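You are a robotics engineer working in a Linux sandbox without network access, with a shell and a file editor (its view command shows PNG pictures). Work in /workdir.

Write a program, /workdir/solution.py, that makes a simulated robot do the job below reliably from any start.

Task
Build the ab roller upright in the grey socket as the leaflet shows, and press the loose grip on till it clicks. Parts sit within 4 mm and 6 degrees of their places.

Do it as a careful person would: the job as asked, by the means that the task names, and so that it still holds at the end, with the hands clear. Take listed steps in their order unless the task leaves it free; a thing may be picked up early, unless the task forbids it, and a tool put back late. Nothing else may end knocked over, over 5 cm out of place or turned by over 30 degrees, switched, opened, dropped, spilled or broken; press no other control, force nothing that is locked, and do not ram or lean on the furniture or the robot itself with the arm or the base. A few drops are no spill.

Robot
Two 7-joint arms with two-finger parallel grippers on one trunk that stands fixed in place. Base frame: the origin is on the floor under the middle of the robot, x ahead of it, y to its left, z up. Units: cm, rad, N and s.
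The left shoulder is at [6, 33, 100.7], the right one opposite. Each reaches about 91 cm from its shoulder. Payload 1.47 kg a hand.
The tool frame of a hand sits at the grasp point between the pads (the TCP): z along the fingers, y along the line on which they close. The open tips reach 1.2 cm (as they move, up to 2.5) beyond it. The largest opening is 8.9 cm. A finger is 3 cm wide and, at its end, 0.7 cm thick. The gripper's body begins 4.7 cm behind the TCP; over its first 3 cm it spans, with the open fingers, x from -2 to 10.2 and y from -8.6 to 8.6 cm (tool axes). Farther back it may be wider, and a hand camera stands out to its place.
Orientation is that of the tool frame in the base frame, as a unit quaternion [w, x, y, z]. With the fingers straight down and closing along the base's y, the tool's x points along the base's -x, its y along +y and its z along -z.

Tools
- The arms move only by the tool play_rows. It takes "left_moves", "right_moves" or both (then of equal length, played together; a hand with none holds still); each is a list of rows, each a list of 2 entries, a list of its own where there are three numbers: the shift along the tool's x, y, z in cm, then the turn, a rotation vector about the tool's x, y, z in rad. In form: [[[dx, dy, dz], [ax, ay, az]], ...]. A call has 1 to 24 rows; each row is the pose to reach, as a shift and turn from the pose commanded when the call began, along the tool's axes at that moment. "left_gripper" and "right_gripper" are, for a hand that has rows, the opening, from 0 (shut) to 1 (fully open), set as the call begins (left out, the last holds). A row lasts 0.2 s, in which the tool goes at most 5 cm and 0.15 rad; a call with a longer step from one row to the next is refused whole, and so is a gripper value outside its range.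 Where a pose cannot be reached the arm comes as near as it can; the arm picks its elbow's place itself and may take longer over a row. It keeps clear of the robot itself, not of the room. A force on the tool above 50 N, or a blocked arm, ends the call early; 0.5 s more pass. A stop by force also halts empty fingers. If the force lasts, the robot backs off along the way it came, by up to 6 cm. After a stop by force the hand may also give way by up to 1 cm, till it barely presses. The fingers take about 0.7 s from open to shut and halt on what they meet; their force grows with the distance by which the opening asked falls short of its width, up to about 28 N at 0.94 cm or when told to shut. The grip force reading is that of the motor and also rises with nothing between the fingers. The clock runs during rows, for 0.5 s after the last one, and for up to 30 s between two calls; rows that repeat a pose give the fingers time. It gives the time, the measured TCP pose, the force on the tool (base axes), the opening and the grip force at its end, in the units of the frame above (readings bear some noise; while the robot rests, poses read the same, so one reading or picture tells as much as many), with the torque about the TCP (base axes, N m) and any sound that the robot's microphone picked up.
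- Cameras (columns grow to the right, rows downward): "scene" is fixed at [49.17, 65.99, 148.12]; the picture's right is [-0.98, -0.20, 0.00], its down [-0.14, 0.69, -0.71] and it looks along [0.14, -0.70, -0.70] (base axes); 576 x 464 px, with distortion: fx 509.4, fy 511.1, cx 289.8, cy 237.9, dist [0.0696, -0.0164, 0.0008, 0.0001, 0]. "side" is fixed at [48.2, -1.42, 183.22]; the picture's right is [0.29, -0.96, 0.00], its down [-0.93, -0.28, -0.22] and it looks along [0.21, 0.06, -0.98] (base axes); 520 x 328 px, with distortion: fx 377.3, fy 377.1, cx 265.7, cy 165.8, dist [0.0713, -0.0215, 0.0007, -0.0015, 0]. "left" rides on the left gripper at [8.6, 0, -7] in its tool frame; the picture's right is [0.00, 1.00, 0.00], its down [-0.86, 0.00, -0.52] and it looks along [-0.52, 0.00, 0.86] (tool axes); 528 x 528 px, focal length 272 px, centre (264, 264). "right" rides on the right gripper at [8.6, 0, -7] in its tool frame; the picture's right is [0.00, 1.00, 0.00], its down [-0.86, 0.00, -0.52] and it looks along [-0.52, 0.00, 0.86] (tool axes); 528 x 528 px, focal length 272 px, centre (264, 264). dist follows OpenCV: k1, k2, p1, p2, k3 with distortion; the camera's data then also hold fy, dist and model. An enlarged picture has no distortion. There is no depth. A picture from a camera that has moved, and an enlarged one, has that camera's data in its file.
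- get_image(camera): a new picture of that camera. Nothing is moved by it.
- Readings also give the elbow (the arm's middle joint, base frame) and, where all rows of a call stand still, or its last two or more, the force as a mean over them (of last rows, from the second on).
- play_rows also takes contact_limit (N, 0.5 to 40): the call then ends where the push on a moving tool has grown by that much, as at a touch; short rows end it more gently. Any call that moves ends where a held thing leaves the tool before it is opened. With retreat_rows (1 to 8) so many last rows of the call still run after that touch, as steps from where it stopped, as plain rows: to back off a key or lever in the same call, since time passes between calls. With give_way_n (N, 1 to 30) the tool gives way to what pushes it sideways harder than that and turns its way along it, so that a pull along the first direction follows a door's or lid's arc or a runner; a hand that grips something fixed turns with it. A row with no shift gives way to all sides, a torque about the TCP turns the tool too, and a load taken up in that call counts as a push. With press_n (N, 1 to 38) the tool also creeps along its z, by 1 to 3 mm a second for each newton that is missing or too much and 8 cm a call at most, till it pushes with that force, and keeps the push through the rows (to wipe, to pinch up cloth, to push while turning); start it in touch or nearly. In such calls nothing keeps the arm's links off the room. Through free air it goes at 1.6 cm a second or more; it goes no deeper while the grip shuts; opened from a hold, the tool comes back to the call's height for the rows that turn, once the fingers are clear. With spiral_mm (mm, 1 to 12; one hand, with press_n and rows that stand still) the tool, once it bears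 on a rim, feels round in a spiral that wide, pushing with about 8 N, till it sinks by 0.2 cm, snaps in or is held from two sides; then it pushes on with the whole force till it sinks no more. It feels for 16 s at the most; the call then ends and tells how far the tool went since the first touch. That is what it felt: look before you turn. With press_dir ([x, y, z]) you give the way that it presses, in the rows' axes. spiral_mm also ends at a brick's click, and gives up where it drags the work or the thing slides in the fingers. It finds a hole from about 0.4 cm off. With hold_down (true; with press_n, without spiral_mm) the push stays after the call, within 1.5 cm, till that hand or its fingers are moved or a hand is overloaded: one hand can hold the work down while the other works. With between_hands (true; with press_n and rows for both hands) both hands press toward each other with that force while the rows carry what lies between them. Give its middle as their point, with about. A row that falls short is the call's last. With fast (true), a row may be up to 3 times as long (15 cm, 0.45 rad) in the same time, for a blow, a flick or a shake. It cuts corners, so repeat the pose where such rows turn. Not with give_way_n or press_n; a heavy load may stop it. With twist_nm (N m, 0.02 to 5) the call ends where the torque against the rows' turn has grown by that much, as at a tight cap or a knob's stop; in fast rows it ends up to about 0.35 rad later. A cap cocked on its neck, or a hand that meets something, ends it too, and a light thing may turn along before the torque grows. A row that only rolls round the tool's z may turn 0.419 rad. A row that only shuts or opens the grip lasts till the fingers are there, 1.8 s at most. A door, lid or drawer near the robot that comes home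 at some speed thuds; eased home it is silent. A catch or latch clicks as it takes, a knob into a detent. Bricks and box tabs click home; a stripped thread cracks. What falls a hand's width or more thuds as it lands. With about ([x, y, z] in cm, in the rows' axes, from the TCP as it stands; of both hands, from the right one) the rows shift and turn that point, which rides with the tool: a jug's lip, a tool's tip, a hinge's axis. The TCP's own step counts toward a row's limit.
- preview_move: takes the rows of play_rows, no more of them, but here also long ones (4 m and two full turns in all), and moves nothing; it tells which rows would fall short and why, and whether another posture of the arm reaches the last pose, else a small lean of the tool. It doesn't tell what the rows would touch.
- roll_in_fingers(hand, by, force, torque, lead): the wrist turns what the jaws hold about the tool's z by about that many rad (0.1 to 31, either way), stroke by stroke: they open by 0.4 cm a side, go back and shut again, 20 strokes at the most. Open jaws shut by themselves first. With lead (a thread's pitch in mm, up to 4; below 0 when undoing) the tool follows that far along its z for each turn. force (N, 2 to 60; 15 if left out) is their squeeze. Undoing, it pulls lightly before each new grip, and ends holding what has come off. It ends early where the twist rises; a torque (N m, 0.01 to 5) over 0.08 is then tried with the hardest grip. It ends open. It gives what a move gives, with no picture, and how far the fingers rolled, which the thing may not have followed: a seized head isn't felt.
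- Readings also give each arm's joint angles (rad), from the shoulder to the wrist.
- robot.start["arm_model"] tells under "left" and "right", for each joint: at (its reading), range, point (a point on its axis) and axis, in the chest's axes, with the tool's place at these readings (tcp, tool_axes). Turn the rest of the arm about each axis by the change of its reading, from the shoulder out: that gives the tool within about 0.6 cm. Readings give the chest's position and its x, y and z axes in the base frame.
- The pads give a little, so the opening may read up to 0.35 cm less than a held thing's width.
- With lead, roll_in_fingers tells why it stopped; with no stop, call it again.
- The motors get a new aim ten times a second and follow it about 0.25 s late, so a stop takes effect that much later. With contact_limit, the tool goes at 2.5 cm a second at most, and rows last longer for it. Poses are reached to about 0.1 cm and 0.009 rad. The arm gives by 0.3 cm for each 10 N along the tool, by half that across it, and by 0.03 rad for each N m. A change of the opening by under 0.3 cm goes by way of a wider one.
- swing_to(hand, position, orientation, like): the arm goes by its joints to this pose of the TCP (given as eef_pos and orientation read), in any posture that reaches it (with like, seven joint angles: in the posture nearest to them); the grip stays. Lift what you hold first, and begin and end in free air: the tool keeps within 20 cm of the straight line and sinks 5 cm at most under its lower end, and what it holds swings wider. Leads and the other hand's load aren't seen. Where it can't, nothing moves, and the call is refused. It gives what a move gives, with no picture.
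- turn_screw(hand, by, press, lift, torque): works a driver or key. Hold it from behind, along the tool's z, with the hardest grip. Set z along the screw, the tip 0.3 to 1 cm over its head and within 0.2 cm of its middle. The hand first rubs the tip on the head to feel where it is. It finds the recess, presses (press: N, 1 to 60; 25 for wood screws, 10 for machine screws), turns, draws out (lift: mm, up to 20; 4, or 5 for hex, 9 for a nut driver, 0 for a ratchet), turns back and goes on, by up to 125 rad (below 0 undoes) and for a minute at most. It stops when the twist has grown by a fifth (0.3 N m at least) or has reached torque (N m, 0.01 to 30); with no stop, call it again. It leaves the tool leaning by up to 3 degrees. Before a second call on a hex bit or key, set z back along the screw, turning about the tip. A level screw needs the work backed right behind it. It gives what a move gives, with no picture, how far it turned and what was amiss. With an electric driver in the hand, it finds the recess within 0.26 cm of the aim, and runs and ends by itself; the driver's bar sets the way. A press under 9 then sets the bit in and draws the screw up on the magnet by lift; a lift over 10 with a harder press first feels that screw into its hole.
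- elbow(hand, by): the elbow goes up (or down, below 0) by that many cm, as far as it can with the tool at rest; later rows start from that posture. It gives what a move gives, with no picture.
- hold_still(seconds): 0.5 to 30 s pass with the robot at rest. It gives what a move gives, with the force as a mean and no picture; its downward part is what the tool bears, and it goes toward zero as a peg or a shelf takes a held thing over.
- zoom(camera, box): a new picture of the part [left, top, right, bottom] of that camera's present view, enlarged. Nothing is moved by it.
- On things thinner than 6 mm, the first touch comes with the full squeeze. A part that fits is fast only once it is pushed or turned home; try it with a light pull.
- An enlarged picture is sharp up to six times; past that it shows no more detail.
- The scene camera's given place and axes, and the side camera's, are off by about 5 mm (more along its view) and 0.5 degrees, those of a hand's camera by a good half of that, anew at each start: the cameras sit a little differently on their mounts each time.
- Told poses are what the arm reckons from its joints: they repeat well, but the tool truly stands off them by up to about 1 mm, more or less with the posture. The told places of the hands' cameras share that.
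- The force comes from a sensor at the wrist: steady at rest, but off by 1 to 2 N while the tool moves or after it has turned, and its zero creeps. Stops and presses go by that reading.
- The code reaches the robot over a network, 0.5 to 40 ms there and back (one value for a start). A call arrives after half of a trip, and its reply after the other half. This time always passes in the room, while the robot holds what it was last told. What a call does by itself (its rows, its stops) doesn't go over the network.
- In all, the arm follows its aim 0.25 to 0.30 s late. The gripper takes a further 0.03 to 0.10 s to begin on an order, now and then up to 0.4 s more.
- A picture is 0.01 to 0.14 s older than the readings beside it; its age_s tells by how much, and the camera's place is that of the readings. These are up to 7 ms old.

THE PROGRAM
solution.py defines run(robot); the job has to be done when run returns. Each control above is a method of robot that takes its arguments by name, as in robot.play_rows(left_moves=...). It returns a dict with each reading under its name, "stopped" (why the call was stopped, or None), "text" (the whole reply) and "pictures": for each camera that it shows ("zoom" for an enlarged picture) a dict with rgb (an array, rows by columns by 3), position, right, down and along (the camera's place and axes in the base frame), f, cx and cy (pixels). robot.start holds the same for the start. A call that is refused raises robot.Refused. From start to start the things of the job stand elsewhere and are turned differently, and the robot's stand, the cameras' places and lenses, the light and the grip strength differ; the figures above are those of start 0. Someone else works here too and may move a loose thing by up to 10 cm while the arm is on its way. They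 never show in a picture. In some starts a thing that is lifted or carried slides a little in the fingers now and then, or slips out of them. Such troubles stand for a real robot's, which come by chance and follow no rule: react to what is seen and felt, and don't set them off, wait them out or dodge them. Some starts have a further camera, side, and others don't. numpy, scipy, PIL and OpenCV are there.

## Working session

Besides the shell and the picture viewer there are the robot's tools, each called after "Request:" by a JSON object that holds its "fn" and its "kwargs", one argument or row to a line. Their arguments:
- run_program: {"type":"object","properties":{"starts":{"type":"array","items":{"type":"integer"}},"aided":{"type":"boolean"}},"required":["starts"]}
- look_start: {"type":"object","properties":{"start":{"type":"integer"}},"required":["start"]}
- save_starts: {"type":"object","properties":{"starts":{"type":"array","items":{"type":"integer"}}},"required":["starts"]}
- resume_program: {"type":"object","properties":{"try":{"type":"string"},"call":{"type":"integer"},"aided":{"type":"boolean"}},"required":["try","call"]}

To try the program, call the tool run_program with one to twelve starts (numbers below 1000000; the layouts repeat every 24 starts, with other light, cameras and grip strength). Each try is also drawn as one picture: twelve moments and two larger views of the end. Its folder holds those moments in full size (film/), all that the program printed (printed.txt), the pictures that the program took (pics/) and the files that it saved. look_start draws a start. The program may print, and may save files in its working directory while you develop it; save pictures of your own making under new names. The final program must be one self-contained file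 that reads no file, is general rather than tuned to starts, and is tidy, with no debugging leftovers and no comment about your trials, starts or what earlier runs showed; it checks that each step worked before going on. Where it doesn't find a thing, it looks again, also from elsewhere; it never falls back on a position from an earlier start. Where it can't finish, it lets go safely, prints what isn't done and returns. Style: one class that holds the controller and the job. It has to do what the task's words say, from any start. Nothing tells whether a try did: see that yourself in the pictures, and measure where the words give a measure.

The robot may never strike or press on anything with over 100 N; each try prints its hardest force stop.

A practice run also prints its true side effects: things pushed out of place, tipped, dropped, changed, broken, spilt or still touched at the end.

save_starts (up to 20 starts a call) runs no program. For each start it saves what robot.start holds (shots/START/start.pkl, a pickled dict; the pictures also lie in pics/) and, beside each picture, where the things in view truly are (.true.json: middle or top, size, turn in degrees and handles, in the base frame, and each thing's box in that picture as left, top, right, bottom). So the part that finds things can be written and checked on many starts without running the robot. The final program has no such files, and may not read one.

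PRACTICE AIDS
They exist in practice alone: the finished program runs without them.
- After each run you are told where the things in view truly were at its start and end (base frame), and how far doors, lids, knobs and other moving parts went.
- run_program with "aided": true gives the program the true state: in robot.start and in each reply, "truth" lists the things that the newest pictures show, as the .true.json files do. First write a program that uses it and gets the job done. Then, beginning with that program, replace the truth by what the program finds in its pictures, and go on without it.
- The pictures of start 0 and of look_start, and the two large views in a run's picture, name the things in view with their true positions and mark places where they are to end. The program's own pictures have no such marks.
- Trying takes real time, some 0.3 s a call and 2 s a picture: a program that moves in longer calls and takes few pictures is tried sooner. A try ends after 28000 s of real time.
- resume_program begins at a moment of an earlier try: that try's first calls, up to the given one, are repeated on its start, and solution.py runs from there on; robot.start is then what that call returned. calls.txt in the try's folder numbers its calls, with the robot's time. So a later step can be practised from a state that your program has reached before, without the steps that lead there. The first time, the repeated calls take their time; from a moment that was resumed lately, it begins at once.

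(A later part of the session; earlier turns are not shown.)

```bash
cd /workdir; sed -n 420,860p dev/main.py
```

```text
    for search in np.geomspace(reach, 0.12, 10):
        rows, tried = [], []
        for i, view in enumerate(views):
            points, normals = outline(kind, carry(inv(pose), view.eye))
            points, normals = carry(pose, points), normals @ pose[:3, :3].T
            seen = visible(view, points)
            points, normals = points[seen], normals[seen]
            tried.append(len(points))
            if len(points):
                offset, found, scale = find_edges(view, colour, points, normals, search)
                rows += list(np.c_[normals, np.cross(points - pivot, normals), offset,
                                   np.hypot(0.5 / scale, 0.015), np.full(len(points), i)][found])
        if len(rows) < 12:
            return Bag(kind=kind, pose=pose, support=0.0)
        rows = np.array(rows)
        jacobian, (offset, noise, source) = rows[:, :6], rows[:, 6:].T
        width, change = np.maximum(2 * noise, search / 3), np.zeros(6)
        for _ in range(5):
            weight = 0.25 / (width ** 2 + (offset - jacobian @ change) ** 2)
            change = np.linalg.solve(jacobian.T @ (jacobian * weight[:, None]) + prior,
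                                     jacobian.T @ (weight * offset) - prior @ total)
        total += change
        pose, pivot = shifted(turned(pose, change[3:], pivot), change[:3]), pivot + change[:3]
    agrees = np.abs(offset - jacobian @ change) < np.maximum(3 * noise, 0.1)
    support = min((agrees[source == i].sum() / n for i, n in enumerate(tried) if n >= 20), default=0.0)
    return Bag(kind=kind, pose=pose, support=support)


def spun(part, angle):
    """The part, turned about its own axis."""
    return Bag(kind=part.kind, pose=part.pose @ make_pose(0, rotation(UP * angle)), support=part.support)


def with_spokes(view, wheel):
    """A wheel that lies alone, turned the least way that lays its x along a spoke."""
    angles = np.radians(np.arange(360))
    points = carry(wheel.pose, np.linspace(3, 5.6, 6)[:, None, None] * heading(angles) + 1.5 * UP)
    blue = shows(view, "blue", project(view, points))
    return spun(wheel, np.angle((blue * np.exp(5j * angles)).sum()) / 5)


def with_upper_spokes(view, wheel, below):
    """The same for a wheel on the stack, seen along the axle; below is the part that it lies on."""
    angles, radii = np.radians(np.arange(0, 360, 0.5)), np.linspace(3, 5.1, 6)[:, None]
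    points = carry(wheel.pose, radii[..., None] * heading(angles) + 2.6 * UP)
    blue = shows(view, "blue", project(view, points))
    telling = visible(view, points.reshape(-1, 3)).reshape(blue.shape)

    def spokes(angle):
        return np.abs(radii * np.sin(wrap(angles - angle, SPOKE_PITCH))) < 0.45

    if below.kind == "wheel":
        telling &= ~spokes(azimuth((inv(wheel.pose) @ below.pose)[:3, 0]))
    turns = np.radians(np.arange(-36, 36, 0.5))
    return spun(wheel, max(turns, key=lambda angle: (spokes(angle) == blue)[telling].sum() - abs(angle)))


def fit_disc(views, kind, at, floor):
    """Fits a ring or wheel that is seen toward a place: flat at the floor's height, or else however it lies."""
    height, size = KINDS[kind].height, KINDS[kind].size

    def guess(tilt, toward):
        axes = rotation(tilt * heading(toward))
        level = floor + size * np.sin(tilt) + height / 2 * np.cos(tilt)
        centre = on_level(views[0], project(views[0], at), level)
        return make_pose(centre - axes[:, 2] * height / 2, axes)

    best = fit(views, kind, guess(0, 0), (3, 3, 0.001), 0.0001, reach=size / 4)
    slanted = [guess(tilt, toward) for tilt, toward in product((0.4, 0.9, 1.4), np.arange(6) * np.pi / 3)]
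    for pose in [make_pose(at - UP * height / 2)] + slanted:
        if best.support > 0.85:
            break
        part = fit(views, kind, pose, reach=1 + size / 6)
        rests = -1 < surface(part)[:, 2].min() - floor < 4
        edge_on = kind == "wheel" and abs(unit(views[0].eye - middle(part)) @ part.pose[:3, 2]) < 0.25
        if part.support > best.support + 0.08 and rests and not edge_on:
            best = part
    if slant(best.pose) > np.pi / 2:
        best.pose = flipped(best)
    return with_spokes(views[0], best) if kind == "wheel" else best


def lying_pose(at, direction):
    """The pose of a red grip that lies level with its middle at a place."""
    return make_pose(at - 5.25 * direction, np.c_[-UP, np.cross(UP, direction), direction])


def rod_contrast(view, axle):
    """How much the picture differs along the axle's steel rod from what lies beside it."""
    line = carry(axle.pose, np.linspace(12, AXLE_LENGTH - 1, 24)[:, None] * UP)
    across = unit(np.cross(axle.pose[:3, 2], view.eye - line))
    offsets = np.array([-1.5, 1.5, -0.5, -0.25, 0, 0.25, 0.5])[:, None, None]
    strip = sample(view.rgb, project(view, line + offsets * across))
    difference = np.minimum(norm(strip[2:] - strip[0], axis=-1), norm(strip[2:] - strip[1], axis=-1))
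    return np.median(difference.max(0) / (norm(strip[:2], axis=-1).mean(0) + 0.01))


def find_plates(view):
    """The socket's rough pose, with its x along the length of the plate, for each wooden plate in a view."""
    top = TABLE.z + PLATE_HEIGHT
    for points in patches(view, view.masks["wood"], top, 70):
        centre, sides, angle = cv2.minAreaRect(points[:, :2].astype(np.float32))
        if 10 < min(sides) and max(sides) < 17.5:
            length = np.radians(angle) + (np.pi / 2 if sides[0] < sides[1] else 0)
            yield make_pose((*centre, top), rotation(UP * (wrap(length + np.pi / 2, np.pi) - np.pi / 2)))


def fit_red(view, points, floor):
    """Fits a grip, standing on either end or lying either way round, to a red patch."""
    centre, length = points.mean(0), lengthwise(points)
    away = unit((centre - view.eye) * LEVEL)
    nearest = centre + away * ((points - centre) @ away).min()
    standing = Bag(kind="grip", pose=make_pose(on_level(view, project(view, nearest), floor) + 2 * away))
    guesses = [fit([view], "grip", pose, (2, 2, 0.2), 0.02) for pose in (standing.pose, flipped(standing))]
    guesses += [fit([view], "grip", lying_pose(centre, way), (2, 2, 1), (0.1, 0.1, 0.3))
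                for way in (length, -length)]
    return max(guesses, key=lambda guess: guess.support)


def find_parts(view, region, floor, with_axle):
    """All parts that lie at about the floor's height in a region of a picture; two discs may touch."""
    parts = []
    for kind, least in (("ring", 2.0), ("wheel", 25)):
        level = floor + 0.8 * KINDS[kind].height
        for points in patches(view, view.masks[KINDS[kind].colour] & region, level, least):
            centre, radius = cv2.minEnclosingCircle(points[:, :2].astype(np.float32))
            spare = radius / KINDS[kind].size - 1
            ends = (0,) if spare < 0.25 else (0, -spare, spare) if spare < 1.4 else ()
            parts += [fit_disc([view], kind, (*centre, level) + end * KINDS[kind].size * lengthwise(points), floor)
                      for end in ends]
    for points in patches(view, view.masks["red"] & region, floor + 2.5, 7):
        grip = fit_red(view, points, floor)
        axle = Bag(kind="axle", pose=flipped(grip), support=grip.support)
        parts.append(axle if with_axle and slant(grip.pose) > 0.7 and rod_contrast(view, axle) > 0.2 else grip)
    for part in parts:
        edge = carry(part.pose, outline(part.kind, carry(inv(part.pose), view.eye))[0])
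        part.support *= min(1, visible(view, edge).sum() / (0.8 * len(edge) + 1))
        part.floor = floor
    return [part for part in parts if over_table(middle(part))]


def silhouette(view, clouds):
    """The region of a picture that the clouds of points take up, with a margin."""
    region = np.zeros(view.rgb.shape[:2], np.uint8)
    for points in clouds:
        pixels = project(view, points).clip(-5000, 5000).astype(np.int32)
        cv2.fillConvexPoly(region, cv2.convexHull(pixels), 1)
    return cv2.dilate(region, np.ones((15, 15), np.uint8)) > 0


# ---------------------------------------------------------------- the job

class RollerBuilder:
    """Drives the robot through the leaflet's steps. What goes wrong raises RuntimeError and is tried again."""

    def __init__(self, robot):
        self.robot = robot
        self.troubles = (RuntimeError, robot.Refused)
        self.readings = dict(robot.start)
        self.arms, self.cameras = {}, {}
        for hand in SIDE:
            model, picture = robot.start["arm_model"][hand], robot.start["pictures"][hand]
            self.arms[hand] = Bag(base=robot.start["chest position"], at=np.array(model["at"]),
                                  point=np.array(model["point"]), axis=unit(model["axis"]),
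                                  range=np.array(model["range"]),
                                  tool=make_pose(model["tcp"], np.array(model["tool_axes"]).T))
            self.cameras[hand] = Bag(mount=MOUNT, gain=np.ones(3), width=picture["rgb"].shape[1],
                                     f=picture["f"], centre=np.array([picture["cx"], picture["cy"]]))
        self.sockets = {}        # the socket's pose as each hand has measured it
        self.fixtures = {}       # the socket on its plate, and the axle's rest
        self.screens = []        # what hides things from the cameras, besides the hands
        self.stack = []          # the parts that are built in
        self.loose = []          # the other parts, where they were last seen
        self.held = None         # the part in a hand, with its pose in the tool frame
        self.bringer = None      # the hand that may have left a part at the socket, not yet checked
        self.clicked = False

    # ------------------------------------------------------------ readings and plain moves

    def take_in(self, reply):
        """Keeps a reply's readings and listens for the grip's click."""
        self.readings.update(reply)
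        self.clicked |= any(sound in str(reply.get("heard")) for sound in ("snap", "click"))
        return reply

    def tool(self, hand):
        w, x, y, z = self.readings[hand + "_orientation"]
        return make_pose(self.readings[hand + "_eef_pos"], Rotation.from_quat([x, y, z, w]).as_matrix())

    def opening(self, hand):
        return float(np.clip(self.readings[hand + "_grip_width"], 0, WIDEST))

    def joints(self, hand):
        return np.array(self.readings[hand + "_joint angles"])

    def bearing(self, hand, point):
        """The azimuth from the hand's shoulder to a point."""
        return azimuth(np.asarray(point) - self.arms[hand].base - self.arms[hand].point[0])

    def swivelled(self, hand, pose, by):
        """A pose of the tool, shifted and turned along with the arm."""
        goal = shifted(pose, by)
        return turned(goal, UP * (self.bearing(hand, goal[:3, 3]) - self.bearing(hand, pose[:3, 3])), goal[:3, 3])

    def move(self, hand, *poses, step=2.5, opening=None, limit=None):
        """Takes the tool along straight legs, a step a row, or until it feels a push of limit newtons.

        Returns why it was stopped, or None.
        """
        path, options = between([self.tool(hand), *poses], step), {}
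        if limit is None:
            path.append(path[-1])
        else:
            options["contact_limit"] = limit
        if opening is not None:
            options[hand + "_gripper"] = opening / WIDEST
        for chunk in np.array_split(np.array(path), -(-len(path) // 24)):
            rows = [[row[:3, 3].tolist(), rotation_vector(row).tolist()] for row in inv(self.tool(hand)) @ chunk]
            reply = self.take_in(self.robot.play_rows(**{hand + "_moves": rows}, **options))
            if reply["stopped"]:
                return reply["stopped"]
        return None

    def set_fingers(self, hand, opening):
        rows = [[[0, 0, 0], [0, 0, 0]]] * 4
        self.take_in(self.robot.play_rows(**{hand + "_moves": rows, hand + "_gripper": opening / WIDEST}))

    # ------------------------------------------------------------ keeping clear

    def built_wheels(self):
        return [part for part in self.stack if part.kind == "wheel"]

    def obstacles(self, without=None):
        parts = [part for part in (*self.fixtures.values(), *self.stack, *self.loose) if part is not without]
        return np.concatenate([surface(part) for part in parts] + [[(TABLE.back, 0, TABLE.z)]])

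    def hand_clearance(self, pose, opening, points):
        """The room between the hand and the points or, for all but the fingertips, the table."""
        boxes = hand_boxes(opening)
        local = carry(inv(pose), points)
        near = local[(np.abs(local - (2.5, 0, -8)) < (11.5, 12, 14)).all(1)]
        return min(3.0, box_distance(boxes, near), headroom(carry(pose, box_corners(boxes[4:]))))

    def arm_clearance(self, hand, joints, points):
        """The room between the wrist and forearm and the points or the table."""
        tool, at, _ = forward(self.arms[hand], joints)
        wrist = carry(tool, (0, 0, -24.7))
        room = np.inf
        for a, b, radius in ((carry(tool, (0, 0, -20)), wrist, 4.5), (wrist, at[5], 5.0), (at[5], at[3], 5.0)):
            line = np.linspace(a, b, 8)
            to_table = np.hypot((TABLE.front - line[:, 0]).clip(0), (line[:, 2] - TABLE.z).clip(0))
            room = min(room, np.r_[to_table, segment_distance(a, b, points)].min() - radius)
        return room

    def reaches(self, hand, pose, opening, points, room):
        """Whether the arm can hold the tool at a pose with so much room."""
        if self.hand_clearance(pose, opening, points) < room:
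            return False
        joints = inverse(self.arms[hand], pose)
        return joints is not None and joints[3] > 0.6 and self.arm_clearance(hand, joints, points) > room

    def travel(self, hand, goal, opening=None, preferred=()):
        """Takes the hand, with what it holds, to a pose by the first way that is clear."""
        start, points = self.tool(hand), self.obstacles()
        tree = cKDTree(points)
        held = self.held if self.held and self.held.hand == hand else None
        width = self.opening(hand) if opening is None else opening

        def room(pose):
            least = self.hand_clearance(pose, width, points)
            if held:
                load = carry(pose, surface(held))
                least = min(least, tree.query(load, distance_upper_bound=4)[0].min(), headroom(load))
            return least

        def passable(way, widening):
            joints = self.joints(hand)
            for pose in between([start, *way], 2.0):
                if room(pose) < min(2.0, *(least + widening * distance(pose, end) for end, least in ends)):
                    return False
                joints = inverse(self.arms[hand], pose, joints)
                if joints is None:
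                    joints = inverse(self.arms[hand], pose)
                if joints is None or self.arm_clearance(hand, joints, points) < 0:
                    return False
            return True

        ends = [(end, room(end) - 0.2) for end in (start, goal)]
        ways = [*preferred, [goal]]
        for z in max(start[2, 3], goal[2, 3]) + np.array([0, 4, 8, 14, 22]):
            over_start, over_goal = (shifted(pose, UP * (z - pose[2, 3])) for pose in (start, goal))
            ways += [[over_start, goal], [over_goal, goal], [over_start, over_goal, goal]]
        ways += [[shifted(start, UP * a), self.home(hand), shifted(goal, UP * b), goal]
                 for a, b in product((0, 8, 16), repeat=2)]
        way = next((way for widening, way in product((0.15, 0), ways) if passable(way, widening)), None)
        if way is None:
            raise RuntimeError(f"the {hand} hand has no clear way")
        for pose in way:
            if pose is goal or distance(self.tool(hand), pose) > 0.5:
                self.unwind(hand)
                stopped = self.move(hand, pose, opening=opening, step=2.0 if held else 3.0)
                if held:
                    self.check_hold()
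                if stopped or distance(self.tool(hand), pose) > 1.5:
                    raise RuntimeError(f"the {hand} hand did not arrive ({stopped or 'it fell short'})")
        self.unwind(hand)

    def swing(self, hand, pose, joints):
        x, y, z, w = Rotation.from_matrix(pose[:3, :3]).as_quat().tolist()
        self.take_in(self.robot.swing_to(hand=hand, position=pose[:3, 3].tolist(), orientation=[w, x, y, z],
                                         like=joints.tolist()))

    def unwind(self, hand):
        """Undoes the joints' drift toward their ends, in swings that leave the tool where it is."""
        arm, pose = self.arms[hand], self.tool(hand)
        tidy = inverse(arm, pose)
        for _ in range(0 if tidy is None else 8):
            joints = self.joints(hand)
            drift = np.abs(tidy - joints).max()
            nearer = inverse(arm, pose, joints + (tidy - joints) * 0.45 / max(drift, 0.45))
            if drift < 0.15 or nearer is None or np.abs(tidy - nearer).max() > drift - 0.1:
                return
            if distance(forward(arm, (joints + nearer) / 2)[0], forward(arm, joints)[0]) > 0.8:
                return
            self.swing(hand, pose, nearer)

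    def home(self, hand):
        """Where the hand waits, with a view of its half of the table."""
        return make_pose((44, 29 * SIDE[hand], TABLE.z + 33), leaning(-0.1 * SIDE[hand], 0.66))

    def swing_home(self, hand):
        """Takes a hand that is in free air home, with its elbow up."""
        self.swing(hand, self.home(hand), inverse(self.arms[hand], self.home(hand)))

    def go_home(self, hand):
        """Takes an empty hand home from anywhere, and opens it."""
        home = self.home(hand)
        try:
            if distance(self.tool(hand), home) > 1:
                self.travel(hand, home)
        except RuntimeError:
            tool = self.tool(hand)
            self.move(hand, shifted(tool, UP * max(home[2, 3] + 12 - tool[2, 3], 1)), step=0.5, limit=8)
            if self.tool(hand)[2, 3] < home[2, 3] + 8:
                raise
            self.swing_home(hand)
        if np.abs(inverse(self.arms[hand], home) - self.joints(hand)).max() > 0.35:
            self.swing_home(hand)
        if self.opening(hand) < WIDEST - 0.2:
            self.set_fingers(hand, WIDEST)

    # ------------------------------------------------------------ looking

    def picture(self, hand):
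        return self.take_in(self.robot.get_image(camera=hand))["pictures"][hand]

    def look(self, hand, part=None):
        """A view from the hand's camera; enlarged to a part, if one is given."""
        camera = self.cameras[hand]
        pose = self.tool(hand) @ camera.mount
        picture = None
        if part:
            ball = middle(part) + (KINDS[part.kind].size + 2) * unit(list(product((-1, 0, 1), repeat=3)))
            pixels = project(Bag(pose=pose, f=camera.f, centre=camera.centre), ball).clip(0, camera.width)
            side = int(max(np.ptp(pixels, axis=0).max(), camera.width / 5))
            corner = ((pixels.min(0) + pixels.max(0) - side) / 2).clip(0, camera.width - side).astype(int)
            if side < 0.85 * camera.width:
                reply = self.robot.zoom(camera=hand, box=np.r_[corner, corner + side].tolist())
                picture = self.take_in(reply)["pictures"]["zoom"]
        view = make_view(picture or self.picture(hand), pose, camera.gain)
        view.screens = self.screens + [(inv(self.tool(h)), hand_boxes(self.opening(h))[:-2]) for h in SIDE]
        return view

    def aim_camera(self, hand, at, away, slope, toward=None):
        """Brings the camera to look at a point, along an azimuth and sloping from straight down."""
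        points = self.obstacles()
        overhang = [surface(wheel) for wheel in self.built_wheels() if wheel.pose[2, 3] > at[2]]
        toward = self.bearing(hand, at) if toward is None else toward
        for farther, flatter in ((0, 0), (4, 0), (0, 0.25), (4, -0.2), (9, 0), (4, 0.5), (14, 0.2), (6, 0.75)):
            sight = leaning(toward, slope + flatter)[:, 2]
            eye = at - (away + farther) * sight
            facing = self.bearing(hand, eye)
            axes = leaning(facing, np.arctan2(sight @ heading(facing), -sight[2]) + CAMERA_LEAN - 0.2)
            pose = make_pose(eye - axes @ MOUNT[:3, 3], axes)
            if (all(segment_distance(eye, at, wheel).min() > 1.5 for wheel in overhang)
                    and self.reaches(hand, pose, WIDEST, points, 2.0)):
                self.travel(hand, pose, WIDEST)
                return
        raise RuntimeError(f"the {hand} camera finds no place to look from")

    def calibrate(self, hand):
        """Finds the camera's colour cast on the table, and its true seat from the open fingers."""
        camera = self.cameras[hand]
        for ahead, aside in ((16, 4), (10, 12), (20, -6), (24, 14)):
            self.move(hand, shifted(self.home(hand), (ahead, aside * SIDE[hand], -4)), opening=WIDEST)
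            picture = self.picture(hand)
            pixels = picture["rgb"][100:300:4, ::4].reshape(-1, 3).astype(float)
            light = pixels.min(1)
            low, high = np.percentile(light, (45, 85))
            table = np.median(pixels[(light >= low) & (light <= high)], axis=0)
            camera.gain = table.mean() / table
            fingers = fit([make_view(picture, MOUNT, camera.gain)], "fingers", np.eye(4), 0.3, 0.003, MOUNT, 0.9)
            if fingers.support > 0.8:
                camera.mount = inv(fingers.pose) @ MOUNT
                return
        raise RuntimeError(f"the {hand} camera does not show the fingers")

    def loose_parts(self, view):
        """The parts in a view that are not yet built in: on the table, or fallen onto a built-in wheel."""
        parts = find_parts(view, ~silhouette(view, map(surface, self.stack)), TABLE.z, not self.stack)
        for wheel in self.built_wheels()[-1:]:
            above = silhouette(view, [carry(wheel.pose, tube(10, 3, 14))])
            parts += [part for part in find_parts(view, above, wheel.pose[2, 3] + 2.8, False)
                      if part.support > (0.7 if part.kind == "wheel" else 0.45)
                      and 2 < norm((middle(part) - middle(wheel)) * LEVEL) < 9]
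        return parts

    def note(self, parts):
        """Adds parts to the known ones; of two sightings of one part the better one stays."""
        kept = []
        for part in sorted(self.loose + parts, key=lambda part: -part.support):
            if not any(same_part(part, other) for other in kept):
                kept.append(part)
        self.loose = kept

    def survey(self):
        """Looks over the table afresh, with both hands at home."""
        for hand in SIDE:
            self.go_home(hand)
        self.loose = []
        self.note([part for hand in SIDE for part in self.loose_parts(self.look(hand))])

    def search(self):
        """Views of the table, and of the built-in wheels, from one more place after another."""
        aims = [(hand, np.array([x, y * SIDE[hand] - 5, TABLE.z]), 38, 0.15)
                for (x, y), hand in product(((62, 12), (78, 16), (60, 44), (78, 44)), ("right", "left"))]
        aims[2:2] = [(hand, middle(wheel) + 4 * UP, 28, 0.6) for wheel in self.built_wheels()[-1:] for hand in SIDE]
        for hand, *aim in aims:
            self.go_home(OTHER[hand])
            with suppress(RuntimeError):
                self.aim_camera(hand, *aim)
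```

```bash
cd /workdir; sed -n 860,1400p dev/main.py
```

```text
                self.aim_camera(hand, *aim)
                yield self.look(hand)

    def find_socket(self, views):
        """Finds the socket on its plate, and lets each hand measure it from close above."""
        plate = next((plate for view in chain(views, self.search()) for plate in find_plates(view)), None)
        if plate is None:
            raise RuntimeError("the socket is nowhere to be seen")
        self.fixtures["socket"] = Bag(kind="socket", pose=plate)
        for hand in SIDE:
            self.go_home(OTHER[hand])
            for away, slope in ((17, 0.05), (21, 0.2), (25, 0.35)):
                self.aim_camera(hand, carry(plate, 5 * UP), away, slope)
                view = self.look(hand)
                socket = fit([view], "socket", next(find_plates(view), plate), (2, 2, 0.1), 0.001)
                socket = fit([self.look(hand, socket)], "socket", socket.pose, (1, 1, 0.1), 0.001, reach=0.4)
                if socket.support > 0.7:
                    break
            else:
                raise RuntimeError("the socket could not be measured")
            self.sockets[hand], self.fixtures["socket"] = socket.pose, socket
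        self.screens = [(inv(socket.pose), SOCKET_BOX)]

    def locate(self, kind):
        """Finds the nearest loose part of a kind that a hand can take, and returns the plan for it."""
        self.survey()
        for view in chain([None], self.search()):
            if view:
                self.note(self.loose_parts(view))
            sightings = sorted((part for part in self.loose if part.kind == kind and part.support > 0.1),
                               key=lambda part: (part.support < 0.5, distance(part.pose, self.sockets["left"])))
            for sighting in sightings:
                with suppress(RuntimeError):
                    return self.plan_grasp(self.measure(sighting), built_in=False)
        raise RuntimeError(f"no loose {kind} is to be seen where a hand can take it")

    def measure(self, sighting):
        """Looks closely at a sighted part, from two sides."""
        kind, size = sighting.kind, KINDS[sighting.kind].size
        hand = "left" if middle(sighting)[1] > 0 else "right"
        self.go_home(OTHER[hand])
        self.aim_camera(hand, middle(sighting), 19 + size, 0.0)
        views = [self.look(hand)]
        seen = [part for part in self.loose_parts(views[0]) if part.support > 0.3]
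        self.loose = [part for part in self.loose if part is not sighting]
        self.note(seen)
        part = min((part for part in seen if part.kind == kind), default=None,
                   key=lambda part: norm(middle(part) - middle(sighting)))
        if part:
            self.aim_camera(hand, middle(part), 17 + size, 0.4)
            views.append(self.look(hand, part))
            if kind in DISCS:
                part = fit_disc(views, kind, middle(part), part.floor)
            else:
                part = fit(views, kind, part.pose, reach=1.5)
        if part is None or part.support < 0.45:
            raise RuntimeError(f"the {kind} cannot be made out")
        if kind == "axle" and "rest" not in self.fixtures:
            under = carry(part.pose, 11.05 * UP)[:2]
            axes = rotation(UP * azimuth(part.pose[:3, 2]))
            self.fixtures["rest"] = Bag(kind="rest", pose=make_pose((*under, TABLE.z), axes))
        self.loose = [other for other in self.loose if not same_part(part, other)] + [part]
        return part

    def find_built_in(self, kind):
        """Looks for the part that a hand has left at the socket. Returns it, or None."""
        hand = self.bringer
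        expected = Bag(kind=kind, pose=self.seat(hand))
        self.go_home(OTHER[hand])
        for farther, aside in ((0, 0), (3, 0.5), (6, -0.5)):
            self.aim_camera(hand, middle(expected), 20 + KINDS[kind].size + farther,
                            0.0 if kind == "wheel" else 0.85, self.bearing(hand, middle(expected)) + aside)
            view = self.look(hand, expected)
            part = fit([view], kind, expected.pose, (0.02, 0.02, 2), 0.02, reach=1.2)
            if part.support > 0.55 and part.pose[2, 3] > expected.pose[2, 3] - 1:
                return with_upper_spokes(view, part, self.stack[-1]) if kind == "wheel" else part
        return None

    # ------------------------------------------------------------ planning a grasp

    def seat(self, hand):
        """Where the next part belongs, as this hand measures it; a wheel with its spokes as in the leaflet."""
        return shifted(self.sockets[hand], UP * sum(KINDS[part.kind].height for part in self.stack))

    def entry(self, hand):
        """The height at which the next part meets the socket's mouth or the axle's tip."""
        return self.sockets[hand][2, 3] + (AXLE_LENGTH if self.stack else KINDS["socket"].height)

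    def skew(self, hand, pose):
        """How far the tool is turned out of the upright plane through its arm."""
        return abs(wrap(azimuth(pose[:3, 1]) + np.pi / 2 - self.bearing(hand, pose[:3, 3])))

    def handiest(self, hand, kind, place, grasp):
        """Of the poses in which an upright part looks the same at a place, the easiest for the arm."""
        turns = np.arange(0, 2 * np.pi - 0.01, SPOKE_PITCH if kind == "wheel" else 0.05)
        return min((turned(place, UP * angle, place[:3, 3]) for angle in turns),
                   key=lambda pose: self.skew(hand, pose @ grasp))

    def grasps(self, hand, part):
        """Poses of the tool in the part's frame that hold it well, each with a cost."""
        def grasp(toward, lean, point, pad):
            axes = leaning(toward, lean)
            return make_pose(point - axes @ pad, axes)

        to_part = part.pose[:3, :3].T
        ahead = azimuth(to_part @ heading(self.bearing(hand, middle(part))))
        corner = (-1.5, 0, fingertip(KINDS[part.kind].width))
        if part.kind == "wheel":
            for gap, off, way, lean in product(range(5), (0, -0.1, 0.1), (-1, 1), (0.52, 0.7)):
                spot = (gap + 0.5) * SPOKE_PITCH + off
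                toward = spot + way * np.pi / 2
                point = 7.2 * heading(spot) - (2.1 - 2.8 * lean) * heading(toward) + 0.3 * UP
                yield 2 * abs(off) + 4 * lean, grasp(toward, lean, point, corner)
        elif part.kind == "ring":
            for toward, lean in product(ahead + np.arange(-15, 16) * 0.2, (1.03, 1.2, 0.9, 0.6, 0.2)):
                point = min(2 * lean - 1.7, lean - 0.75) * heading(toward) + 0.1 * UP
                yield 4 * abs(lean - 1.03), grasp(toward, lean, point, corner)
        elif slant(part.pose) < 0.7:
            spot = 13.2 if part.kind == "axle" else 7.0
            for off, lean in product(np.arange(-6, 7) * 0.2, (1.1, 0.9)):
                yield -2 * lean, grasp(ahead + off, lean, spot * UP, (0, 0, 0.6))
        else:
            spots = (13.2, 15.0, 18.0) if part.kind == "axle" else (7.0, 5.5, 8.5)
            for off, lean, spot, depth in product(np.arange(-3, 4) * 0.25, (1.15, 1.35), spots, (0.7, 1.1, 1.5, 1.9)):
                yield (abs(off) + lean + depth + abs(spot - spots[0]) / 3,
                       grasp(azimuth(to_part @ -UP) + off, lean, spot * UP, (0, 0, depth)))

    def plan_grasp(self, part, built_in):
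        """The hand, grasp and opening to take a part with, and the pose to bring it to.

        That is its seat or, where no grasp serves for building it in, a free spot to take it from anew.
        """
        kind, options = KINDS[part.kind], []
        for hand in SIDE:
            for cost, grasp in self.grasps(hand, part):
                pose = part.pose @ grasp
                cost += max(0, -SIDE[hand] * pose[1, 3]) / 8
                cost += self.skew(hand, pose) * (0.3 if slant(part.pose) > 0.7 else 1)
                if carry(pose, box_corners(hand_boxes(kind.width)))[:, 2].min() > TABLE.z:
                    options.append((cost, hand, grasp))
        options.sort(key=lambda option: option[0])
        points = self.obstacles(without=part)
        points = points[points[:, 2] > surface(part)[:, 2].min() + 0.4]
        out = part.pose[:3, 2] if part.kind == "wheel" else UP
        makeshift = None
        for (opening, room), (_, hand, grasp) in product(((kind.opening, 0.35), (kind.width + 0.8, 0.1)), options):
            if all(self.reaches(hand, shifted(part.pose @ grasp, out * by), opening, points, room) for by in (0, 2.5, 6)):
                seat = self.seat(hand) if built_in else self.handiest(hand, part.kind, self.seat(hand), grasp)
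                plan = Bag(part=part, built_in=built_in, hand=hand, grasp=grasp, opening=opening, out=out, seat=seat)
                if built_in or self.can_build_in(hand, seat @ grasp, kind.width):
                    return plan
                makeshift = makeshift or plan
        if makeshift is None or part.kind == "axle":
            raise RuntimeError(f"the {part.kind} lies where no hand can take it")
        makeshift.seat = None
        return makeshift

    def can_build_in(self, hand, seated, opening):
        """Whether the tool can come down along the axle to a pose."""
        seat = self.seat(hand)[2, 3]
        points = np.concatenate([surface(part) for part in (self.fixtures["socket"], *self.stack)])
        points = points[points[:, 2] > seat + 1]
        return all(self.reaches(hand, shifted(seated, UP * rise), opening, points, 0.1)
                   for rise in np.linspace(0, self.entry(hand) + 3 - seat, 3))

    def free_spot(self, hand):
        """The place on the hand's side of the table that is farthest from everything."""
        spots = np.array(list(product(range(58, 71, 3), SIDE[hand] * np.arange(12, 46, 3))))
        room = cKDTree(self.obstacles()[:, :2]).query(spots)[0]
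        return make_pose((*spots[room.argmax()], TABLE.z))

    # ------------------------------------------------------------ handling a part

    def take(self, plan):
        """Closes the fingers on a part, after a last look that it is still there."""
        part, built_in, hand, pose = plan.part, plan.built_in, plan.hand, plan.part.pose @ plan.grasp
        pads = carry(pose, box_corners(hand_boxes(plan.opening)[:2]))
        rise = min((surface(part) @ plan.out).max() + 1.5 - (pads @ plan.out).min(), 8)
        self.go_home(OTHER[hand])
        self.travel(hand, shifted(pose, rise * plan.out), plan.opening)
        view = self.look(hand, part)
        now = fit([view], part.kind, part.pose, (1, 1, 0.001), (0.0001, 0.0001, 0.03), reach=0.8)
        if part.kind == "wheel" and not built_in:
            now = with_spokes(view, now)
        if now.support < 0.4 or distance(now.pose @ plan.grasp, pose) > 1.2:
            raise RuntimeError(f"the {part.kind} is no longer where it was")
        pose = now.pose @ plan.grasp
        if self.move(hand, shifted(pose, (rise - 1) * plan.out), pose, step=0.45, limit=6):
            short = distance(self.tool(hand), pose) > 0.4
            self.move(hand, shifted(self.tool(hand), (rise if short else 0.15) * plan.out))
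            if short:
                raise RuntimeError(f"the fingers met something above the {part.kind}")
        self.set_fingers(hand, 0)
        self.held = Bag(kind=part.kind, hand=hand, pose=inv(self.tool(hand)) @ now.pose, seat=plan.seat,
                        origin=None if built_in else now.pose)
        self.check_hold()
        self.loose = [other for other in self.loose if other is not part]
        self.move(hand, shifted(pose, (0.4 if built_in else 5) * UP), step=1.0)
        self.check_hold()

    def holds(self):
        return abs(self.opening(self.held.hand) - KINDS[self.held.kind].width) < 0.7

    def check_hold(self):
        if not self.holds():
            raise RuntimeError(f"the {self.held.kind} is not in the fingers")

    def held_part(self):
        return Bag(kind=self.held.kind, pose=self.tool(self.held.hand) @ self.held.pose, support=0.0)

    def foot(self):
        """The height of the held part's lower face."""
        return self.held_part().pose[2, 3]

    def watch(self, at, away):
        """Lets the other hand look on from the side, if the held part is too long for its own hand's camera."""
        if self.held.kind not in DISCS:
            self.aim_camera(OTHER[self.held.hand], at, away, 0.95, 0.9 * SIDE[self.held.hand])

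    def see_held(self):
        """Measures how the part sits in the fingers: a disc with the hand's own camera, else with the other."""
        self.check_hold()
        held, part, tool = self.held, self.held_part(), self.tool(self.held.hand)
        camera = held.hand if held.kind in DISCS else OTHER[held.hand]
        view = self.look(camera, part)
        view.pose[:3, 3] += (self.sockets[held.hand] - self.sockets[camera])[:3, 3]
        pads = tool @ make_pose((0, 0, 1.2))
        shift, turn = {"ring": ((0.7, 0.03, 0.7), 0.003),
                       "wheel": ((0.7, 0.2, 0.7), (0.1, 0.3, 0.1))}.get(held.kind, ((2, 0.03, 2), (0.005, 0.3, 0.005)))
        best, drops = part, np.arange(0, 4 if held.kind in DISCS else 10, 1.5)
        for swing, drop in product((0,) if held.kind == "ring" else (0, -0.2, 0.2, -0.45, 0.45), drops):
            guess = shifted(turned(part.pose, tool[:3, 1] * swing, pads[:3, 3]), -drop * UP)
            seen = fit([view], held.kind, guess, shift, turn, pads, reach=1.2)
            if seen.support > best.support + 0.03:
                best = seen
            if best.support > 0.85:
                break
        if best.support < 0.4:
            raise RuntimeError(f"the {held.kind} cannot be made out in the fingers")
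        held.pose = inv(tool) @ best.pose
        if not self.can_build_in(held.hand, held.seat @ inv(held.pose), KINDS[held.kind].width):
            raise RuntimeError(f"the {held.kind} has shifted too far in the fingers")

    def over_seat(self, height, aside=0):
        """The tool's pose that holds the part upright over its seat, with its foot at a height."""
        held = self.held
        return shifted(held.seat @ inv(held.pose), UP * (height - held.seat[2, 3]) + aside)

    def ease_down(self, aside=0):
        """Circles a little on the way down, so that a part that has caught on an edge slides in."""
        poses = [self.over_seat(self.foot() - 0.035 * i, aside + 0.2 * heading(i * np.pi / 3)) for i in range(24)]
        return self.move(self.held.hand, *poses, limit=12)

    def spots_by_socket(self):
        """Places beside the socket to raise the held part at; near, bare and far from the table's edge first."""
        held, seat = self.held, self.held.seat[:3, 3]
        radius = 8 if held.kind == "wheel" else 2
        around = heading(SIDE[held.hand] * np.linspace(0.8, 2.6, 13))
        spots = (seat + (radius + (15 if self.built_wheels() else 10)) * around) * LEVEL
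        others = np.concatenate([surface(part) for part in self.loose] + [[seat]])
        crowding = (radius + 4 - cKDTree(others * LEVEL).query(spots)[0]).clip(0)
        costs = norm(spots - middle(self.held_part()) * LEVEL, axis=1) + 6 * crowding
        return spots[np.argsort(costs + 1.5 * np.abs(spots[:, 0] - TABLE.middle))]

    def raise_by_socket(self):
        """Carries the held part low and away from the table's edge, and raises it beside the socket.

        It ends with the upper arm leaning forward: with that upright, the arm cannot move well sideways.
        """
        held, spots = self.held, self.spots_by_socket()
        hand, start, centre = held.hand, self.tool(held.hand), surface(self.held_part()).mean(0) * LEVEL
        above = self.over_seat(self.entry(hand) + 3.5)
        for spot in sorted(spots, key=lambda spot: norm(spot - spots[0])):
            goal = self.swivelled(hand, above, spot - held.seat[:3, 3] * LEVEL)
            if (self.reaches(hand, goal, self.opening(hand), self.obstacles(), 2)
                    and inverse(self.arms[hand], goal)[1] > 0.2):
                break
        else:
            raise RuntimeError(f"the {hand} hand cannot bring the {held.kind} to the socket")
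        inward = np.array([max(TABLE.middle - centre[0], 0), 0, 0])
        ways = [[self.swivelled(hand, start, by + rise * UP) for by in (share * inward, spot - centre)] + [goal]
                for rise, spot, share in product((0, 3, 8), spots[:3], (0.7, 0))]
        self.travel(hand, goal, preferred=ways)

    def bring(self):
        """Carries the held part over the socket, after a look beside it at how the part sits."""
        held = self.held
        hand, entry = held.hand, self.entry(held.hand)
        self.raise_by_socket()
        self.watch(middle(self.held_part()), 30)
        self.see_held()
        self.watch(np.r_[held.seat[:2, 3], entry + 4], 25)
        self.bringer = hand
        self.travel(hand, self.over_seat(entry + 3.5))
        self.see_held()

    def thread(self):
        """Feels the held part onto the axle, or the axle into the socket."""
        held = self.held
        hand, entry = held.hand, self.entry(held.hand)
        for aside in [0, 0, *(0.3 * heading(np.arange(4) * np.pi / 2))]:
            self.move(hand, self.over_seat(entry + 2.5, aside), self.over_seat(entry + 0.9, aside), step=1.0)
            self.see_held()
            self.move(hand, self.over_seat(entry + 0.6, aside))
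            stopped = self.move(hand, self.over_seat(entry - 2, aside), step=0.15, limit=4)
            if stopped and self.holds():
                stopped = self.ease_down(aside) or self.move(hand, self.over_seat(entry - 2.5), step=0.15, limit=8)
            self.check_hold()
            if not stopped:
                return
            self.move(hand, shifted(self.tool(hand), 3 * UP), step=0.5)
        raise RuntimeError(f"the {held.kind} does not go in")

    def turn_into_line(self):
        """Turns a part that was taken where it is built in about the axle, to how it belongs."""
        held = self.held
        angle = rotation_vector(held.seat @ inv(self.held_part().pose))[2]
        arc = [turned(self.tool(held.hand), UP * a, held.seat[:3, 3]) for a in np.linspace(0, angle, 12)]
        self.move(held.hand, *arc, limit=12)

    def lower(self):
        """Slides the threaded part down until it is felt to sit."""
        held, catches = self.held, 0
        seat = held.seat[2, 3]
        while self.foot() > seat + 1.0:
            stopped = self.move(held.hand, self.over_seat(max(self.foot() - 6, seat + 0.6)), step=0.45, limit=8)
            self.check_hold()
            catches += bool(stopped)
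            if stopped and (self.foot() < seat + 2 or catches > 3 or self.ease_down()):
                return
        self.move(held.hand, self.over_seat(seat - 0.2), step=0.1, limit=3)

    def press(self):
        """Presses the held grip down, harder each time, until it has clicked."""
        hand = self.held.hand
        for force in (18, 28, 38):
            self.check_hold()
            self.move(hand, shifted(self.tool(hand), -1.2 * UP), step=0.07, limit=force)
            if self.clicked:
                return

    def put_down(self, place):
        """Sets the held part on the table, drawing it off the axle first if it is on it."""
        hand = self.held.hand
        if norm((self.held_part().pose - self.seat(hand))[:2, 3]) < 2:
            rise = max(self.entry(hand) + 3 - self.foot(), 0)
            self.move(hand, shifted(self.tool(hand), rise * UP), step=0.45, limit=15)
        self.go_home(OTHER[hand])
        pose = place @ inv(self.held.pose)
        self.travel(hand, shifted(pose, 4 * UP))
        self.move(hand, shifted(pose, -0.5 * UP), step=0.2, limit=4)
        self.let_go()

    def let_go(self):
        """Opens the fingers and draws the hand away: upward on the table, backward at the socket."""
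        hand, part = self.held.hand, self.held_part()
        self.set_fingers(hand, max(KINDS[part.kind].opening, self.opening(hand)))
        self.held, tool = None, self.tool(hand)
        if surface(part)[:, 2].min() < TABLE.z + 3:
            self.loose.append(part)
        if self.bringer:
            self.loose.append(Bag(kind=part.kind, pose=self.seat(hand), support=0.0))
        if norm((part.pose - self.seat(hand))[:2, 3]) < 2.5:
            clear = shifted(tool, UP * (4.0 if part.kind == "wheel" else 0.8))
            self.move(hand, clear, shifted(clear, 2 * UP - 7 * unit(tool[:3, 2] * LEVEL)), step=1.0)
        else:
            self.move(hand, shifted(tool, 6 * UP), step=1.0)

    def free_hand(self):
        """After a trouble: puts the part back where it was taken, if the fingers still hold it."""
        if self.held and self.holds() and self.held.origin is not None:
            self.put_down(self.held.origin)
        elif self.held:
            self.let_go()

    # ------------------------------------------------------------ the steps

    def prepare(self):
        """Calibrates the cameras and finds the socket."""
        for hand in SIDE:
            if self.fixtures:
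                self.go_home(hand)
            else:
                self.swing_home(hand)
        for hand in SIDE:
            self.calibrate(hand)
        views = [self.look(hand) for hand in SIDE]
        self.note([part for view in views for part in self.loose_parts(view)])
        self.find_socket(views)

    def sits_right(self, part):
        off = inv(self.seat(self.bringer)) @ part.pose
        return (abs(off[2, 3]) < 0.4 and slant(off) < 0.07
                and (part.kind != "wheel" or abs(azimuth(off[:3, 0])) < 0.048)
                and (part.kind != "grip" or self.clicked))

    def top_wheel_has_turned(self):
        """Looks whether a falling part has turned a wheel on top of the stack. If so, its step is open again."""
        if not self.stack or self.stack[-1].kind != "wheel":
            return False
        wheel = self.stack.pop()
        with suppress(RuntimeError):
            now = self.find_built_in("wheel")
            if now and not self.sits_right(now):
                self.loose.append(now)
                return True
        self.stack.append(wheel)
        return False

    def advance(self):
        """Takes the next step one stage on: builds its part in, or checks it and puts it right."""
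        kind = STEPS[len(self.stack)]
        self.free_hand()
        part = self.find_built_in(kind) if self.bringer else None
        if part and self.sits_right(part):
            self.stack.append(part)
            self.screens[1:] = [(inv(self.sockets[self.bringer]), ROD_BOX)]
            self.bringer = None
            return
        if part:
            self.loose = [other for other in self.loose if not same_part(part, other)] + [part]
            self.take(self.plan_grasp(part, built_in=True))
            self.bringer = self.held.hand
            self.turn_into_line()
        else:
            if self.bringer and self.top_wheel_has_turned():
                return
            self.bringer, self.clicked = None, False
            self.take(self.locate(kind))
            held = self.held
            if held.seat is None:
                self.put_down(self.handiest(held.hand, kind, self.free_spot(held.hand), inv(held.pose)))
                return
            self.bring()
            self.thread()
        self.lower()
        if kind == "grip":
            self.press()
        self.let_go()

    def persist(self, stage, done):
        """Repeats a stage until it is done. Returns whether it is."""
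        for _ in range(TRIES):
            try:
                stage()
            except self.troubles as trouble:
                print(f"Trouble: {trouble}.")
            if done():
                return True
        return False

    def withdraw(self):
        """Sets down whatever is still held and takes both hands home."""
        with suppress(*self.troubles):
            self.free_hand()
        with suppress(*self.troubles):
            if self.held:
                tool = self.tool(self.held.hand)
                self.move(self.held.hand, shifted(tool, UP * (TABLE.z - tool[2, 3])), step=0.3, limit=4)
                self.let_go()
        for hand in SIDE:
            with suppress(*self.troubles):
                self.go_home(hand)

    def run(self):
        going = self.persist(self.prepare, lambda: len(self.sockets) == len(SIDE))
        for step in range(len(STEPS)):
            going = going and self.persist(self.advance, lambda: len(self.stack) > step)
        self.withdraw()
        if going:
            print("Done: the roller stands in its socket, and the grip has clicked.")
        else:
            print(f"Not done: {', '.join(STEPS[len(self.stack):])} not built in.")


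def run(robot):
    RollerBuilder(robot).run()
```

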